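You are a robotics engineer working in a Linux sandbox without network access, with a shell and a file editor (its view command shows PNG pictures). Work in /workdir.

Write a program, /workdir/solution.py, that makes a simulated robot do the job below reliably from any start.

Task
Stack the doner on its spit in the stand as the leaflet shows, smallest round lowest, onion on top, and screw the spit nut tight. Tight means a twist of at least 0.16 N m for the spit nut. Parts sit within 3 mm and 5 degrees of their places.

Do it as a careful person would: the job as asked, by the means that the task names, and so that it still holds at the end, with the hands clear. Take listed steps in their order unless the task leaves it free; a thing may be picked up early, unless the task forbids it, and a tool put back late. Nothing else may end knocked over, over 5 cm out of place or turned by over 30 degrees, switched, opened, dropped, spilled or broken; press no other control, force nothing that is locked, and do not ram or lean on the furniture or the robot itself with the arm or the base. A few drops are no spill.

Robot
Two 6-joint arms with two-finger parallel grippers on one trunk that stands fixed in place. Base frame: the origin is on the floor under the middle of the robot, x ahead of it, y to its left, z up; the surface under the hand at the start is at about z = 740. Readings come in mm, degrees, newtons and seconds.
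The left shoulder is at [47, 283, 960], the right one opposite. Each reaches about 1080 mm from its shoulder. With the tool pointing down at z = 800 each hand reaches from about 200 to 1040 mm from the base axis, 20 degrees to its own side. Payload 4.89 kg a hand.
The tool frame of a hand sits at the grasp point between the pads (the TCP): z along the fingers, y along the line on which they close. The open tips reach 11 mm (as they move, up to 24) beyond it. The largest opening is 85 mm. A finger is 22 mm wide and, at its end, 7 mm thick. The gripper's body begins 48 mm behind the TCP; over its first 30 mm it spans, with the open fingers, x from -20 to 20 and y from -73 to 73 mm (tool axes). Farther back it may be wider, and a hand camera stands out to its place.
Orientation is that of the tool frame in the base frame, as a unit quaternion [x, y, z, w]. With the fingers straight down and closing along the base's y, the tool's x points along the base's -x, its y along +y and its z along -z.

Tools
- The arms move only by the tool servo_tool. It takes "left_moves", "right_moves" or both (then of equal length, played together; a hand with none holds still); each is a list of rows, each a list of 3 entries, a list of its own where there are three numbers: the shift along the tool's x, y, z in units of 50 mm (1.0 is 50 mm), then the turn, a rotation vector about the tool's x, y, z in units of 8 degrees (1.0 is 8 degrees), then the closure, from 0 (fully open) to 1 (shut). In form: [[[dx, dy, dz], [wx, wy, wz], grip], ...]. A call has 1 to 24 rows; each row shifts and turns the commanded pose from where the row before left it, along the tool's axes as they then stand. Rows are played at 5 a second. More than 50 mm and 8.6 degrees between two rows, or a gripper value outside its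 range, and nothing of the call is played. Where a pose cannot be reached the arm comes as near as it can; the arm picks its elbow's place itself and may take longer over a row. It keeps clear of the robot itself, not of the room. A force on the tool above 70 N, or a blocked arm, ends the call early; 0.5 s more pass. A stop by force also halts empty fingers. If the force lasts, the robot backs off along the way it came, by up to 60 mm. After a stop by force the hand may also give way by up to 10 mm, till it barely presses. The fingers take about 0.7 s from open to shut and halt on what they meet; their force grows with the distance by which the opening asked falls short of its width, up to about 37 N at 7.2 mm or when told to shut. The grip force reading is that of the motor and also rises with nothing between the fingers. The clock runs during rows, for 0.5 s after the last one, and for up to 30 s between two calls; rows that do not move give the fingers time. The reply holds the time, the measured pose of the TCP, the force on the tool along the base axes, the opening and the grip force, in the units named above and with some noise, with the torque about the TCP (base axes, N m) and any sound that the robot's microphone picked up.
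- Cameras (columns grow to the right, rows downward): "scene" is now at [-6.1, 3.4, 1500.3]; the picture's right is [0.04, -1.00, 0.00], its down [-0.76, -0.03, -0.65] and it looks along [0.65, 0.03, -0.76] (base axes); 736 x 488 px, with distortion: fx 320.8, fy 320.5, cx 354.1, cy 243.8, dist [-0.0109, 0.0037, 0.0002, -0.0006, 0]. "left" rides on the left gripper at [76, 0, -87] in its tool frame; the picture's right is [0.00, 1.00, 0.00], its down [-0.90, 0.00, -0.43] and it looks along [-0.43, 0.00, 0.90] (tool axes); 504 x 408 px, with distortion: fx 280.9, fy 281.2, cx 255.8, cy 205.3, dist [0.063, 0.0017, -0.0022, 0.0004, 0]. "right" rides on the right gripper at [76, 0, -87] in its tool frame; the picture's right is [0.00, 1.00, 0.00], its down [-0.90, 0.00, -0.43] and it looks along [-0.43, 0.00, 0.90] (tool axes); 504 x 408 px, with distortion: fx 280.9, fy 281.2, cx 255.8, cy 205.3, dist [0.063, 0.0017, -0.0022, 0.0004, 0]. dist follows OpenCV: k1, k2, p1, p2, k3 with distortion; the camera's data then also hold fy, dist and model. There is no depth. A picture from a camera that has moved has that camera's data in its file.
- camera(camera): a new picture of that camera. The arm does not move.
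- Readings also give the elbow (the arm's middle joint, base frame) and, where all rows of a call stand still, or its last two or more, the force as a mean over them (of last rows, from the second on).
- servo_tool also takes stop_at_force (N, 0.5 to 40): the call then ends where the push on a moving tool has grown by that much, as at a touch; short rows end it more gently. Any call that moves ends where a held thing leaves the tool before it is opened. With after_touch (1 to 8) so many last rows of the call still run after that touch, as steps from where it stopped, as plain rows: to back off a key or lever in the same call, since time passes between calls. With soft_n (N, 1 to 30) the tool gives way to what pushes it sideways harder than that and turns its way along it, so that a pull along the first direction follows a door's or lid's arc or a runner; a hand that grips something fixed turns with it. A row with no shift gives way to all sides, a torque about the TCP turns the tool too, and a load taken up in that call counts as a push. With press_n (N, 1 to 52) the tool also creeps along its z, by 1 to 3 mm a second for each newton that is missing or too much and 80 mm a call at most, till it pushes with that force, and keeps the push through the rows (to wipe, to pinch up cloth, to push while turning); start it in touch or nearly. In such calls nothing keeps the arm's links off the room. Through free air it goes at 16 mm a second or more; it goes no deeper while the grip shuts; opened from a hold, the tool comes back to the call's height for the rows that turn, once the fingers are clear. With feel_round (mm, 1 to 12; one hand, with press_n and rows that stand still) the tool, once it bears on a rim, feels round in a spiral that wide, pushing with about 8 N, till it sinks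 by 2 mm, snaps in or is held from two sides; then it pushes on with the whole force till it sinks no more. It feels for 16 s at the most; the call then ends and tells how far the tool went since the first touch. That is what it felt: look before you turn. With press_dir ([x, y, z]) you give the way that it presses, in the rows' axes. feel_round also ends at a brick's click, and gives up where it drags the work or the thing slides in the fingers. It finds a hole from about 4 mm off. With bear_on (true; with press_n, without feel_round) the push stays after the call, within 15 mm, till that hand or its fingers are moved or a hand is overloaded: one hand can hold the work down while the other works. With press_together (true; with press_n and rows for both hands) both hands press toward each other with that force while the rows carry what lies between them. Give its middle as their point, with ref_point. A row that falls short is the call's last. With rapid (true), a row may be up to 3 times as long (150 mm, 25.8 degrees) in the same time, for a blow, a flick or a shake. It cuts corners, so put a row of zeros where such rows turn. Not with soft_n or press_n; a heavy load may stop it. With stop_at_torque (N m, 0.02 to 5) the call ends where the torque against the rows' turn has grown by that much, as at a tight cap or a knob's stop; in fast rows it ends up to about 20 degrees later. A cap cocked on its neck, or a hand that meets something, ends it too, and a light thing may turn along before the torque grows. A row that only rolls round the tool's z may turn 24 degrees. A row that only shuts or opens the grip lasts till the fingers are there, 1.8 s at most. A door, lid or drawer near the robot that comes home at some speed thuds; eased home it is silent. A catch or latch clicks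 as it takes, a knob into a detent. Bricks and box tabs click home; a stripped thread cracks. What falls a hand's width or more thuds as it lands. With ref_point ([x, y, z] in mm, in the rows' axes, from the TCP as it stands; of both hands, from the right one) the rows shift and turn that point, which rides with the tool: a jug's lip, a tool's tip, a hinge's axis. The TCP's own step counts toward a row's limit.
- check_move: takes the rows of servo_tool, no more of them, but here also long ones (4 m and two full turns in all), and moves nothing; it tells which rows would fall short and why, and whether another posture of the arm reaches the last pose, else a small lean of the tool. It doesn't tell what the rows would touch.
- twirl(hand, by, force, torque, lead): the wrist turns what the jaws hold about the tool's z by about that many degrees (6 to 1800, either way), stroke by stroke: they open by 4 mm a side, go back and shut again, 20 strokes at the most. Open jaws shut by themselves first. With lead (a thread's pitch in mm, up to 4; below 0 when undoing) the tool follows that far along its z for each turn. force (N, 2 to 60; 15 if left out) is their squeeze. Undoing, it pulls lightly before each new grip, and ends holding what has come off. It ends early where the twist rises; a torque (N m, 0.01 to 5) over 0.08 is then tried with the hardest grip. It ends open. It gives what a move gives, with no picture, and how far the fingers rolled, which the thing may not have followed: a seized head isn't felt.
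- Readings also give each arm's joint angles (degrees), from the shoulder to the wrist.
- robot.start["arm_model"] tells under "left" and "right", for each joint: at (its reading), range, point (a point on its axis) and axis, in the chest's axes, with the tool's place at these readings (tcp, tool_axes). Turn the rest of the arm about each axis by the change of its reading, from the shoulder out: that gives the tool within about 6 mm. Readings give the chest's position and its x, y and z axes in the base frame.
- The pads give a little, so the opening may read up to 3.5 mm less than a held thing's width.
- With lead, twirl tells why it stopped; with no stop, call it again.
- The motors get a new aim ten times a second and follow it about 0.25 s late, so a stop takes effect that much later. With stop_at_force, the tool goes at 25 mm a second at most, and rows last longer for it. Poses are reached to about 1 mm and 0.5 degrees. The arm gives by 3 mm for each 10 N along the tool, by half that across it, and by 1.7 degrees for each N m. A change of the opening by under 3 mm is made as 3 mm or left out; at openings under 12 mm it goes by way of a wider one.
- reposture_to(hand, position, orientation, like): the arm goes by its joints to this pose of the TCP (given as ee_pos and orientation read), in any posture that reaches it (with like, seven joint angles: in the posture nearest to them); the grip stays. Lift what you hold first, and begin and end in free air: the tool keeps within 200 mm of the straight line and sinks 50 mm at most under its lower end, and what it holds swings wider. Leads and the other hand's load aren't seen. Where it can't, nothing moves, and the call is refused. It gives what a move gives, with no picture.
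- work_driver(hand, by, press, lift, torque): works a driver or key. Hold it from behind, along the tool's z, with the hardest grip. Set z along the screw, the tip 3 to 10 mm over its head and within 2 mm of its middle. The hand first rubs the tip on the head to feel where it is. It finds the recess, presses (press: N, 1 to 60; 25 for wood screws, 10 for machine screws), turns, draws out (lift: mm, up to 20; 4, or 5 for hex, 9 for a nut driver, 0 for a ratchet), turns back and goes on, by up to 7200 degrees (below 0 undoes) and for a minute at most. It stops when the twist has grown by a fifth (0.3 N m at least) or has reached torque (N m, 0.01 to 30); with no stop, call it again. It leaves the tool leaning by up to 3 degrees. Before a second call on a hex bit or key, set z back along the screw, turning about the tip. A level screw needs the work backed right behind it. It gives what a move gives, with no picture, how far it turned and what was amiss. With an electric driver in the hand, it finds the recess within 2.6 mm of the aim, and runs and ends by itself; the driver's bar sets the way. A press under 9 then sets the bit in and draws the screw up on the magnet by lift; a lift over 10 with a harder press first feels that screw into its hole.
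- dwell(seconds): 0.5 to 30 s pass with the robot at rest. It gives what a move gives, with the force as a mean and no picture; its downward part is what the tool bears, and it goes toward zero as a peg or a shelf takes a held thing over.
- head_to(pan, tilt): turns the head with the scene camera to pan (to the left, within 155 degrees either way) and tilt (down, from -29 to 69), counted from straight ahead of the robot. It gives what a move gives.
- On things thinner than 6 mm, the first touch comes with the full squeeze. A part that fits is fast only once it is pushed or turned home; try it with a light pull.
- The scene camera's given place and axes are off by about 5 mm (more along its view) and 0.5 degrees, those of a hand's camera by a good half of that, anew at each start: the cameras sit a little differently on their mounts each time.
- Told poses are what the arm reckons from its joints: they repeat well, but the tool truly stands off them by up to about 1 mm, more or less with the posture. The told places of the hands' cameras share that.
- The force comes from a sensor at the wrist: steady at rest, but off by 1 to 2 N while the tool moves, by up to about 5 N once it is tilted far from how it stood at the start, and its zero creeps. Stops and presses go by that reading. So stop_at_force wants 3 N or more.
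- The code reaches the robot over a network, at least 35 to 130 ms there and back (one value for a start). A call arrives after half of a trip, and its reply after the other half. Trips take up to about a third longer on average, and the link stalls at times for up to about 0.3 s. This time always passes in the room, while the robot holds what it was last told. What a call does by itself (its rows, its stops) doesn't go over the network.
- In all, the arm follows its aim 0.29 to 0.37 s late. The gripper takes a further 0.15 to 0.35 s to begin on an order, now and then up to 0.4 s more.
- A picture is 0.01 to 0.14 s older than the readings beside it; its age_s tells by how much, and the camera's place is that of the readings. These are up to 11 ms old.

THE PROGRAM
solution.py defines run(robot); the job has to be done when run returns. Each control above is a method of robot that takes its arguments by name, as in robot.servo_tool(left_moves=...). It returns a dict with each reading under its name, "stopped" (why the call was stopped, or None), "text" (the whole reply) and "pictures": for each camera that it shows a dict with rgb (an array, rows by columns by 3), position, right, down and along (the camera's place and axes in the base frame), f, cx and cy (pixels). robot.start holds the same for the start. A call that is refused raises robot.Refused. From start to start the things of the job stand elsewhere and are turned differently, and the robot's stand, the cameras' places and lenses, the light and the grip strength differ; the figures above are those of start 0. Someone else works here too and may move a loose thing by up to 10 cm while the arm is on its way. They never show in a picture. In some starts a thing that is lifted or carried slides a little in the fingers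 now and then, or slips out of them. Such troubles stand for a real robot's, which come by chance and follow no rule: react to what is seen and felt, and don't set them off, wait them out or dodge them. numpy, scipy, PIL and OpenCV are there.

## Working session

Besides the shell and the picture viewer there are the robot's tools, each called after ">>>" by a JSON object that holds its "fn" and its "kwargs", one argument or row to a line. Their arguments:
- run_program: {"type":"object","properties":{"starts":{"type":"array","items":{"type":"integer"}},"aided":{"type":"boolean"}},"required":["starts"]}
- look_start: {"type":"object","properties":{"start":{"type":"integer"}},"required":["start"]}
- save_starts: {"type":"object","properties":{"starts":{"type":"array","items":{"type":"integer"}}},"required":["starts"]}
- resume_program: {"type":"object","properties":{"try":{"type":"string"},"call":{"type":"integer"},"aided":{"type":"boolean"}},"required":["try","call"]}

Start 0 reads:
time_s: 0.0
left_ee_pos: [682.6, 226.4, 1029.1]
left_orientation: [0.0, 1.0, 0.0, 0.0]
left_contact_force: [0.0, 0.0, 0.0]
left_wrist_torque: [0.0, 0.0, 0.0]
left_width: 85.1
left_finger_force: 0.0
left_joint angles: [5.4, 21.4, 0.0, 81.0, 102.5, 90.0, 5.4]
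left_elbow: [214.0, 397.9, 1356.0]
right_ee_pos: [633.2, -324.2, 1098.5]
right_orientation: [0.0, 1.0, 0.001, 0.0]
right_contact_force: [0.0, 0.0, 0.0]
right_wrist_torque: [0.0, 0.0, 0.0]
right_width: 85.1
right_finger_force: 0.0
right_joint angles: [-3.9, 10.2, 0.0, 85.3, 95.6, 89.9, -3.9]
right_elbow: [135.9, -417.8, 1378.0]
chest position: [-0.1, -0.2, 960.0]
chest axes: [[1.0, 0.0002, 0.0], [-0.0002, 1.0, 0.0], [0.0, 0.0, 1.0]]
head pan, tilt: [2.4, 49.4]
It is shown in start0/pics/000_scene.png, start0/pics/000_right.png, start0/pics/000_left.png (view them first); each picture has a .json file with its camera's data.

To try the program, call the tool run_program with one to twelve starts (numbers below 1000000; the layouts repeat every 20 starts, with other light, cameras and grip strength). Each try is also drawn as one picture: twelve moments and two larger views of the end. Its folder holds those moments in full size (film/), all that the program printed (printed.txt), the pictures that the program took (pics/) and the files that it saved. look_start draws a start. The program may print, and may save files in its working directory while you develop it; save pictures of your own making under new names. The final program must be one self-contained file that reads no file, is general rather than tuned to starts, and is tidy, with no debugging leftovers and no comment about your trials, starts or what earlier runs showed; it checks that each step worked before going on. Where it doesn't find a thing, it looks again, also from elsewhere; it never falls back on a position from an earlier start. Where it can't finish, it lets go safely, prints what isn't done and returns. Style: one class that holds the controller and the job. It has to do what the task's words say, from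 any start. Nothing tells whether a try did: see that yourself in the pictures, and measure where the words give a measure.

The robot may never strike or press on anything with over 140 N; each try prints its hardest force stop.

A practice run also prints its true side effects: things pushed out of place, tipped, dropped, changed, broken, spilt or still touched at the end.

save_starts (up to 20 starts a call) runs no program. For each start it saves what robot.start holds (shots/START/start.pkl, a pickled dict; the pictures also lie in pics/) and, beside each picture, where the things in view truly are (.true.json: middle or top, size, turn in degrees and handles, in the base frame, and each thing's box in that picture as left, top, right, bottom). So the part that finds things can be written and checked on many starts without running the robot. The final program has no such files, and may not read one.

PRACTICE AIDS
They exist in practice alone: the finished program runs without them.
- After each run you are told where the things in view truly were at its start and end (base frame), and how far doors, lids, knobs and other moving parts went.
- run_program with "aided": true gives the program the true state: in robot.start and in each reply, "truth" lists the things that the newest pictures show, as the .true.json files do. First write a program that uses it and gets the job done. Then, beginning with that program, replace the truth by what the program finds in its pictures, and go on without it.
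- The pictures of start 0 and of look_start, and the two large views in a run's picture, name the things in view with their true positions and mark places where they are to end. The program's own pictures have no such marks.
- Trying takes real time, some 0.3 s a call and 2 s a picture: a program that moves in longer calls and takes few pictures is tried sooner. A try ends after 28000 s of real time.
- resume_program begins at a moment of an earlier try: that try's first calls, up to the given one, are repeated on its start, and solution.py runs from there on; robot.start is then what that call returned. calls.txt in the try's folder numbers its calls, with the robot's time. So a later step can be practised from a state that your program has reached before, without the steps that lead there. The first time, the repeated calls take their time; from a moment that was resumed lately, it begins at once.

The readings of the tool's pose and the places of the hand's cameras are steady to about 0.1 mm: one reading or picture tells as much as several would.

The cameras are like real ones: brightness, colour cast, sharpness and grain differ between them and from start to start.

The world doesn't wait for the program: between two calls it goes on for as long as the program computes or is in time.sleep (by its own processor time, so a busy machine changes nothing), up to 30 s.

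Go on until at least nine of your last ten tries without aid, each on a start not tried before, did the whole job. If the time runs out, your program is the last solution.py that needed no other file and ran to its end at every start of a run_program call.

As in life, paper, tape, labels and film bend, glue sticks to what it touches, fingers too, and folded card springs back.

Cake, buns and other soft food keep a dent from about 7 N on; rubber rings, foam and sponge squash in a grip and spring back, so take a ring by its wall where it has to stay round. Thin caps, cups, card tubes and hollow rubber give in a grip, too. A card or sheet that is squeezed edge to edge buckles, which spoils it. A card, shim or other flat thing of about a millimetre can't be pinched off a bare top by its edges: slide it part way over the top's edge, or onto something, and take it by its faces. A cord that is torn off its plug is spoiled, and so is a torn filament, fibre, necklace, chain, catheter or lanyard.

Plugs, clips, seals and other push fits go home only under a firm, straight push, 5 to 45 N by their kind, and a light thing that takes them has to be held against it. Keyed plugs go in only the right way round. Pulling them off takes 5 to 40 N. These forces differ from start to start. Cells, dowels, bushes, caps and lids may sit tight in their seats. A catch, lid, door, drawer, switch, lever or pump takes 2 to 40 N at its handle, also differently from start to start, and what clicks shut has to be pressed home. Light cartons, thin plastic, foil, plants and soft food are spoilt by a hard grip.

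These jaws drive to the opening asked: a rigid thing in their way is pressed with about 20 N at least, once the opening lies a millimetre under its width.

```bash
cd /workdir; ls -laR . | head -50; cat start0/pics/*.json; nproc; python3 -V
```

```text
.:
total 16
drwxr-xr-x  4 agent agent 4096 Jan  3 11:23 .
drwxr-xr-x 22 root  root  4096 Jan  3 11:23 ..
drwxr-xr-x  2 agent agent 4096 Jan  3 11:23 pics
drwxr-xr-x  3 agent agent 4096 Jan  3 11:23 start0

./pics:
total 8
drwxr-xr-x 2 agent agent 4096 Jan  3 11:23 .
drwxr-xr-x 4 agent agent 4096 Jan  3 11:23 ..

./start0:
total 12
drwxr-xr-x 3 agent agent 4096 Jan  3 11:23 .
drwxr-xr-x 4 agent agent 4096 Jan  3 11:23 ..
drwxr-xr-x 2 agent agent 4096 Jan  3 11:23 pics

./start0/pics:
total 1072
drwxr-xr-x 2 agent agent   4096 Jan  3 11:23 .
drwxr-xr-x 3 agent agent   4096 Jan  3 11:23 ..
-rw-r--r-- 1 agent agent    269 Jan  1  1970 000_left.json
-rw-r--r-- 1 agent agent 281565 Jan  1  1970 000_left.png
-rw-r--r-- 1 agent agent    269 Jan  1  1970 000_right.json
-rw-r--r-- 1 agent agent 278582 Jan  1  1970 000_right.png
-rw-r--r-- 1 agent agent    272 Jan  1  1970 000_scene.json
-rw-r--r-- 1 agent agent 511330 Jan  1  1970 000_scene.png
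{"position": [605.5, 226.1, 1115.8], "right": [-0.0011, 1.0, -0.001], "down": [0.903, 0.0014, 0.4295], "along": [0.4295, -0.0004, -0.903], "f": 280.9, "cx": 255.8, "cy": 205.3, "fy": 281.2, "dist": [0.063, 0.0017, -0.0022, 0.0004, 0], "model": "radial", "age_s": 0.042}{"position": [556.8, -325.0, 1185.2], "right": [-0.0019, 1.0, 0.0003], "down": [0.903, 0.0016, 0.4296], "along": [0.4296, 0.0011, -0.903], "f": 280.9, "cx": 255.8, "cy": 205.3, "fy": 281.2, "dist": [0.063, 0.0017, -0.0022, 0.0004, 0], "model": "radial", "age_s": 0.045}{"position": [-6.1, 3.4, 1500.3], "right": [0.0423, -0.9991, 0.0], "down": [-0.7581, -0.0321, -0.6514], "along": [0.6508, 0.0276, -0.7587], "f": 320.8, "cx": 354.1, "cy": 243.8, "fy": 320.5, "dist": [-0.0109, 0.0037, 0.0002, -0.0006, 0], "model": "radial", "age_s": 0.027}2
Python 3.13.15
```

View /workdir/start0/pics/000_scene.png

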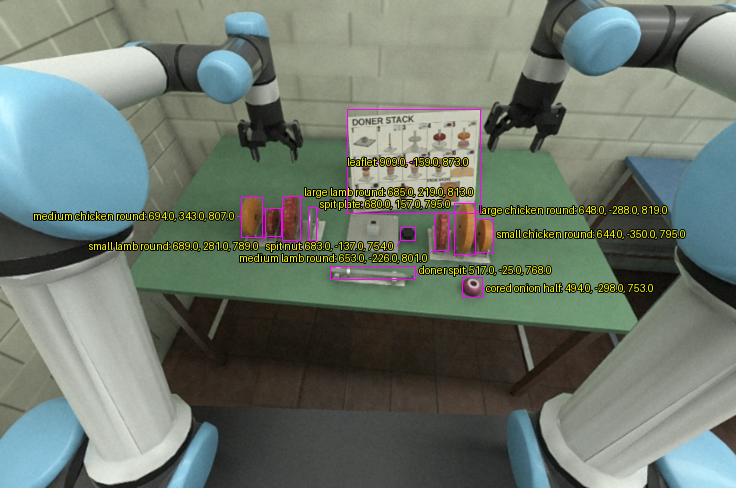

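View /workdir/start0/pics/000_right.png

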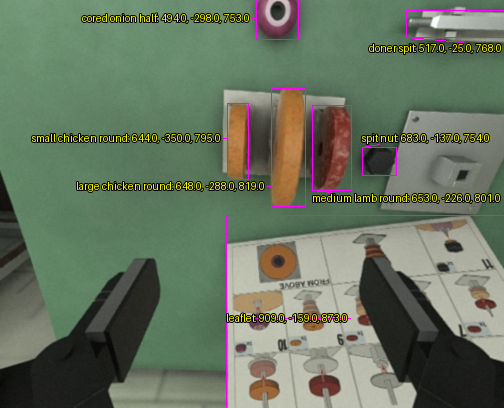

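View /workdir/start0/pics/000_left.png

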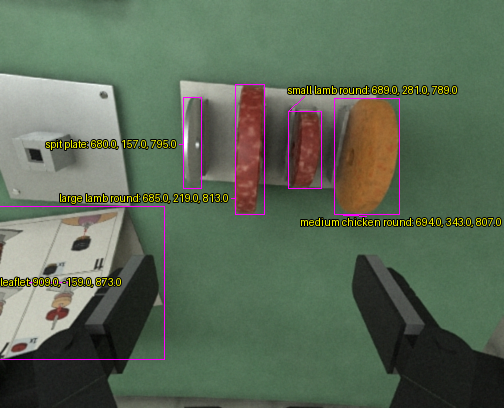

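>>> {"fn": "save_starts", "kwargs": {
  "starts": [0,1,2,3,4,5,6,7,8,9,10,11,12,13,14,15,16,17,18,19]
}}

```text
shots/0: start.pkl, pics/000_scene.true.json, pics/000_right.true.json, pics/000_left.true.json
shots/1: start.pkl, pics/000_scene.true.json, pics/000_right.true.json, pics/000_left.true.json
shots/2: start.pkl, pics/000_scene.true.json, pics/000_right.true.json, pics/000_left.true.json
shots/3: start.pkl, pics/000_scene.true.json, pics/000_right.true.json, pics/000_left.true.json
shots/4: start.pkl, pics/000_scene.true.json, pics/000_right.true.json, pics/000_left.true.json
shots/5: start.pkl, pics/000_scene.true.json, pics/000_right.true.json, pics/000_left.true.json
shots/6: start.pkl, pics/000_scene.true.json, pics/000_right.true.json, pics/000_left.true.json
shots/7: start.pkl, pics/000_scene.true.json, pics/000_right.true.json, pics/000_left.true.json
shots/8: start.pkl, pics/000_scene.true.json, pics/000_right.true.json, pics/000_left.true.json
shots/9: start.pkl, pics/000_scene.true.json, pics/000_right.true.json, pics/000_left.true.json
shots/10: start.pkl, pics/000_scene.true.json, pics/000_right.true.json, pics/000_left.true.json
shots/11: start.pkl, pics/000_scene.true.json, pics/000_right.true.json, pics/000_left.true.json
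shots/12: start.pkl, pics/000_scene.true.json, pics/000_right.true.json, pics/000_left.true.json
shots/13: start.pkl, pics/000_scene.true.json, pics/000_right.true.json, pics/000_left.true.json
shots/14: start.pkl, pics/000_scene.true.json, pics/000_right.true.json, pics/000_left.true.json
shots/15: start.pkl, pics/000_scene.true.json, pics/000_right.true.json, pics/000_left.true.json
shots/16: start.pkl, pics/000_scene.true.json, pics/000_right.true.json, pics/000_left.true.json
shots/17: start.pkl, pics/000_scene.true.json, pics/000_right.true.json, pics/000_left.true.json
shots/18: start.pkl, pics/000_scene.true.json, pics/000_right.true.json, pics/000_left.true.json
shots/19: start.pkl, pics/000_scene.true.json, pics/000_right.true.json, pics/000_left.true.json
```

>>> {"fn": "look_start", "kwargs": {
  "start": 1
}}

```text
time_s: 0.0
left_ee_pos: [583.9, 242.3, 1055.7]
left_orientation: [0.0, 1.0, 0.0, 0.0]
left_contact_force: [0.0, 0.0, 0.0]
left_wrist_torque: [0.0, 0.0, 0.0]
left_width: 85.1
left_finger_force: 0.0
left_joint angles: [4.7, 7.3, 0.0, 95.0, 102.3, 90.0, 4.7]
left_elbow: [112.9, 409.1, 1381.9]
right_ee_pos: [503.4, -246.9, 1090.8]
right_orientation: [0.001, 1.0, 0.0, -0.001]
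right_contact_force: [0.0, 0.0, 0.0]
right_wrist_torque: [0.0, 0.0, 0.0]
right_width: 85.1
right_finger_force: 0.0
right_joint angles: [4.9, -4.3, 0.0, 101.7, 97.4, 90.0, 5.1]
right_elbow: [28.0, -416.1, 1384.0]
chest position: [-0.2, -0.0, 960.2]
chest axes: [[1.0, 0.0, 0.0], [0.0, 1.0, 0.0], [0.0, 0.0, 1.0]]
head pan, tilt: [-2.6, 44.9]
pictures: runs/002_start1/pics/000_scene.png, runs/002_start1/pics/000_right.png, runs/002_start1/pics/000_left.png
```

```bash
cd /workdir; cat shots/0/pics/000_scene.true.json; echo; python3 -c "
import pickle
d=pickle.load(open('shots/0/start.pkl','rb'))
for k,v in d.items():
    if k=='pictures':
        for c,p in v.items(): print(c,{a:(b if a!='rgb' else b.shape) for a,b in p.items()})
    else: print(k,repr(v))
"; python3 -c "
import cv2, scipy, numpy; print(cv2.__version__, scipy.__version__, numpy.__version__)"; pip list 2>/dev/null
```

```text
{"time_s": 0.0, "things": [{"name": "doner spit", "centre": [517.0, -25.0, 768.0], "size": [36.0, 36.0, 234.0], "yaw": 86.0, "tilt": 90, "foot_top_z": [750.0, 786.0], "box": [330, 266, 415, 279]}, {"name": "spit plate", "centre": [680.0, 157.0, 795.0], "size": [100.0, 100.0, 4.0], "yaw": -4.0, "tilt": 90, "foot_top_z": [736.0, 854.0], "box": [308, 207, 316, 240]}, {"name": "small lamb round", "centre": [689.0, 281.0, 789.0], "size": [88.0, 88.0, 22.0], "yaw": -4.0, "tilt": 90, "foot_top_z": [737.0, 841.0], "box": [265, 208, 281, 236]}, {"name": "small chicken round", "centre": [644.0, -350.0, 795.0], "size": [100.0, 100.0, 22.0], "yaw": -4.0, "tilt": 90, "foot_top_z": [736.0, 854.0], "box": [475, 219, 493, 252]}, {"name": "medium lamb round", "centre": [653.0, -226.0, 801.0], "size": [112.0, 112.0, 22.0], "yaw": -4.0, "tilt": 90, "foot_top_z": [735.0, 867.0], "box": [434, 213, 448, 250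]}, {"name": "medium chicken round", "centre": [694.0, 343.0, 807.0], "size": [124.0, 124.0, 22.0], "yaw": -4.0, "tilt": 90, "foot_top_z": [734.0, 880.0], "box": [241, 197, 262, 237]}, {"name": "large lamb round", "centre": [685.0, 219.0, 813.0], "size": [136.0, 136.0, 22.0], "yaw": -4.0, "tilt": 90, "foot_top_z": [733.0, 893.0], "box": [282, 196, 300, 240]}, {"name": "large chicken round", "centre": [648.0, -288.0, 819.0], "size": [148.0, 148.0, 22.0], "yaw": -4.0, "tilt": 90, "foot_top_z": [732.0, 906.0], "box": [454, 203, 475, 254]}, {"name": "cored onion half", "centre": [494.0, -298.0, 753.0], "size": [54.0, 54.0, 26.0], "yaw": 0.0, "tilt": 0, "foot_top_z": [740.0, 766.0], "box": [462, 277, 482, 297]}, {"name": "spit nut", "centre": [683.0, -137.0, 754.0], "size": [42.0, 42.0, 28.0], "yaw": -92.0, "tilt": 0, "foot_top_z": [740.0, 767.0], "box": [400, 227, 415, 240]}, {"name": "leaflet", "centre": [909.0, -159.0, 873.0], "size": [420.0, 193.0, 265.0], "yaw": -82.0, "tilt": 0, "foot_top_z": [740.0, 1005.0], "box": [347, 109, 480, 213]}]}
stopped None
text 'time_s: 0.0\nleft_ee_pos: [682.6, 226.4, 1029.1]\nleft_orientation: [0.0, 1.0, 0.0, 0.0]\nleft_contact_force: [0.0, 0.0, 0.0]\nleft_wrist_torque: [0.0, 0.0, 0.0]\nleft_width: 85.1\nleft_finger_force: 0.0\nleft_joint angles: [5.4, 21.4, 0.0, 81.0, 102.5, 90.0, 5.4]\nleft_elbow: [214.0, 397.9, 1356.0]\nright_ee_pos: [633.2, -324.2, 1098.5]\nright_orientation: [0.0, 1.0, 0.001, 0.0]\nright_contact_force: [0.0, 0.0, 0.0]\nright_wrist_torque: [0.0, 0.0, 0.0]\nright_width: 85.1\nright_finger_force: 0.0\nright_joint angles: [-3.9, 10.2, 0.0, 85.3, 95.6, 89.9, -3.9]\nright_elbow: [135.9, -417.8, 1378.0]\nchest position: [-0.1, -0.2, 960.0]\nchest axes: [[1.0, 0.0002, 0.0], [-0.0002, 1.0, 0.0], [0.0, 0.0, 1.0]]\nhead pan, tilt: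 [2.4, 49.4]'
time_s 0.0
left_ee_pos [682.6, 226.4, 1029.1]
left_orientation [0.0, 1.0, 0.0, 0.0]
left_contact_force [0.0, 0.0, 0.0]
left_wrist_torque [0.0, 0.0, 0.0]
left_width 85.1
left_finger_force 0.0
left_joint angles [5.4, 21.4, 0.0, 81.0, 102.5, 90.0, 5.4]
left_elbow [214.0, 397.9, 1356.0]
right_ee_pos [633.2, -324.2, 1098.5]
right_orientation [0.0, 1.0, 0.001, 0.0]
right_contact_force [0.0, 0.0, 0.0]
right_wrist_torque [0.0, 0.0, 0.0]
right_width 85.1
right_finger_force 0.0
right_joint angles [-3.9, 10.2, 0.0, 85.3, 95.6, 89.9, -3.9]
right_elbow [135.9, -417.8, 1378.0]
chest position [-0.1, -0.2, 960.0]
chest axes [[1.0, 0.0002, 0.0], [-0.0002, 1.0, 0.0], [0.0, 0.0, 1.0]]
head pan, tilt [2.4, 49.4]
scene {'position': array([  -6.1,    3.4, 1500.3]), 'right': array([ 0.0423, -0.9991,  0.    ]), 'down': array([-0.7581, -0.0321, -0.6514]), 'along': array([ 0.6508,  0.0276, -0.7587]), 'f': 320.8, 'cx': 354.1, 'cy': 243.8, 'fy': 320.5, 'dist': array([-0.0109,  0.0037,  0.0002, -0.0006,  0.    ]), 'model': 'radial', 'age_s': 0.027, 'rgb': (488, 736, 3)}
right {'position': array([ 556.8, -325. , 1185.2]), 'right': array([-1.9e-03,  1.0e+00,  3.0e-04]), 'down': array([0.903 , 0.0016, 0.4296]), 'along': array([ 0.4296,  0.0011, -0.903 ]), 'f': 280.9, 'cx': 255.8, 'cy': 205.3, 'fy': 281.2, 'dist': array([ 0.063 ,  0.0017, -0.0022,  0.0004,  0.    ]), 'model': 'radial', 'age_s': 0.045, 'rgb': (408, 504, 3)}
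left {'position': array([ 605.5,  226.1, 1115.8]), 'right': array([-0.0011,  1.    , -0.001 ]), 'down': array([0.903 , 0.0014, 0.4295]), 'along': array([ 4.295e-01, -4.000e-04, -9.030e-01]), 'f': 280.9, 'cx': 255.8, 'cy': 205.3, 'fy': 281.2, 'dist': array([ 0.063 ,  0.0017, -0.0022,  0.0004,  0.    ]), 'model': 'radial', 'age_s': 0.042, 'rgb': (408, 504, 3)}
arm_model {'left': {'at': [5.44, 21.4, 0.0, 81.05, 102.47, 90.0, 5.43], 'range': [[-170.0, 170.0], [-95.0, 112.0], [0.0, 0.0], [2.0, 164.0], [-66.0, 273.0], [-170.0, 170.0], [-175.0, 175.0]], 'point': [[60.0, 420.0, 0.0], [46.9, 282.6, 0.0], [46.9, 282.6, 0.0], [213.7, 398.3, 395.7], [594.8, 362.0, 311.2], [582.7, 235.6, 311.2], [682.3, 226.1, 211.2]], 'axis': [[0.0, 0.0, -1.0], [0.0949, 0.9955, 0.0], [0.0, 0.0, 0.0], [0.0949, 0.9955, 0.0], [-0.0949, -0.9955, 0.0], [0.9955, -0.0949, 0.0004], [-0.0004, 0.0001, 1.0]], 'slides': [False, False, False, False, False, False, False], 'tcp': [682.4, 226.1, 69.2], 'tool_axes': [[-1.0, 0.0003, -0.0004], [0.0003, 1.0, -0.0001], [0.0004, -0.0001, -1.0]]}, 'right': {'at': [-3.88, 10.19, 0.0, 85.35, 95.56, 89.94, -3.91], 'range': [[-170.0, 170.0], [-95.0, 112.0], [0.0, 0.0], [2.0, 164.0], [-66.0, 273.0], [-170.0, 170.0], [-175.0, 175.0]], 'point': [[60.0, -420.0, 0.0], [69.3, -282.3, 0.0], [69.3, -282.3, 0.0], [135.5, -418.1, 418.3], [524.7, -444.5, 380.5], [533.3, -317.8, 380.5], [633.2, -324.5, 280.6]], 'axis': [[0.0, 0.0, 1.0], [0.0677, 0.9977, 0.0], [0.0, 0.0, 0.0], [0.0677, 0.9977, 0.0], [-0.0677, -0.9977, 0.0], [-0.9977, 0.0677, -0.0005], [0.0006, 0.001, -1.0]], 'slides': [False, False, False, False, False, False, False], 'tcp': [633.2, -324.3, 138.5], 'tool_axes': [[-1.0, -0.0004, -0.0006], [-0.0004, 1.0, 0.001], [0.0006, 0.001, -1.0]]}}
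4.12.0 1.16.1 2.3.5
```

```bash
cd /workdir; mkdir -p v; python3 -c "
from PIL import Image
for b in range(2):
    W=Image.new('RGB',(4*480,3*330))
    for i in range(10):
        s=b*10+i
        im=Image.open(f'shots/{s}/pics/000_scene.png').crop((120,50,600,380))
        W.paste(im,((i%4)*480,(i//4)*330))
    W.save(f'v/all{b}.png')
"
```

```text
(no output)
```

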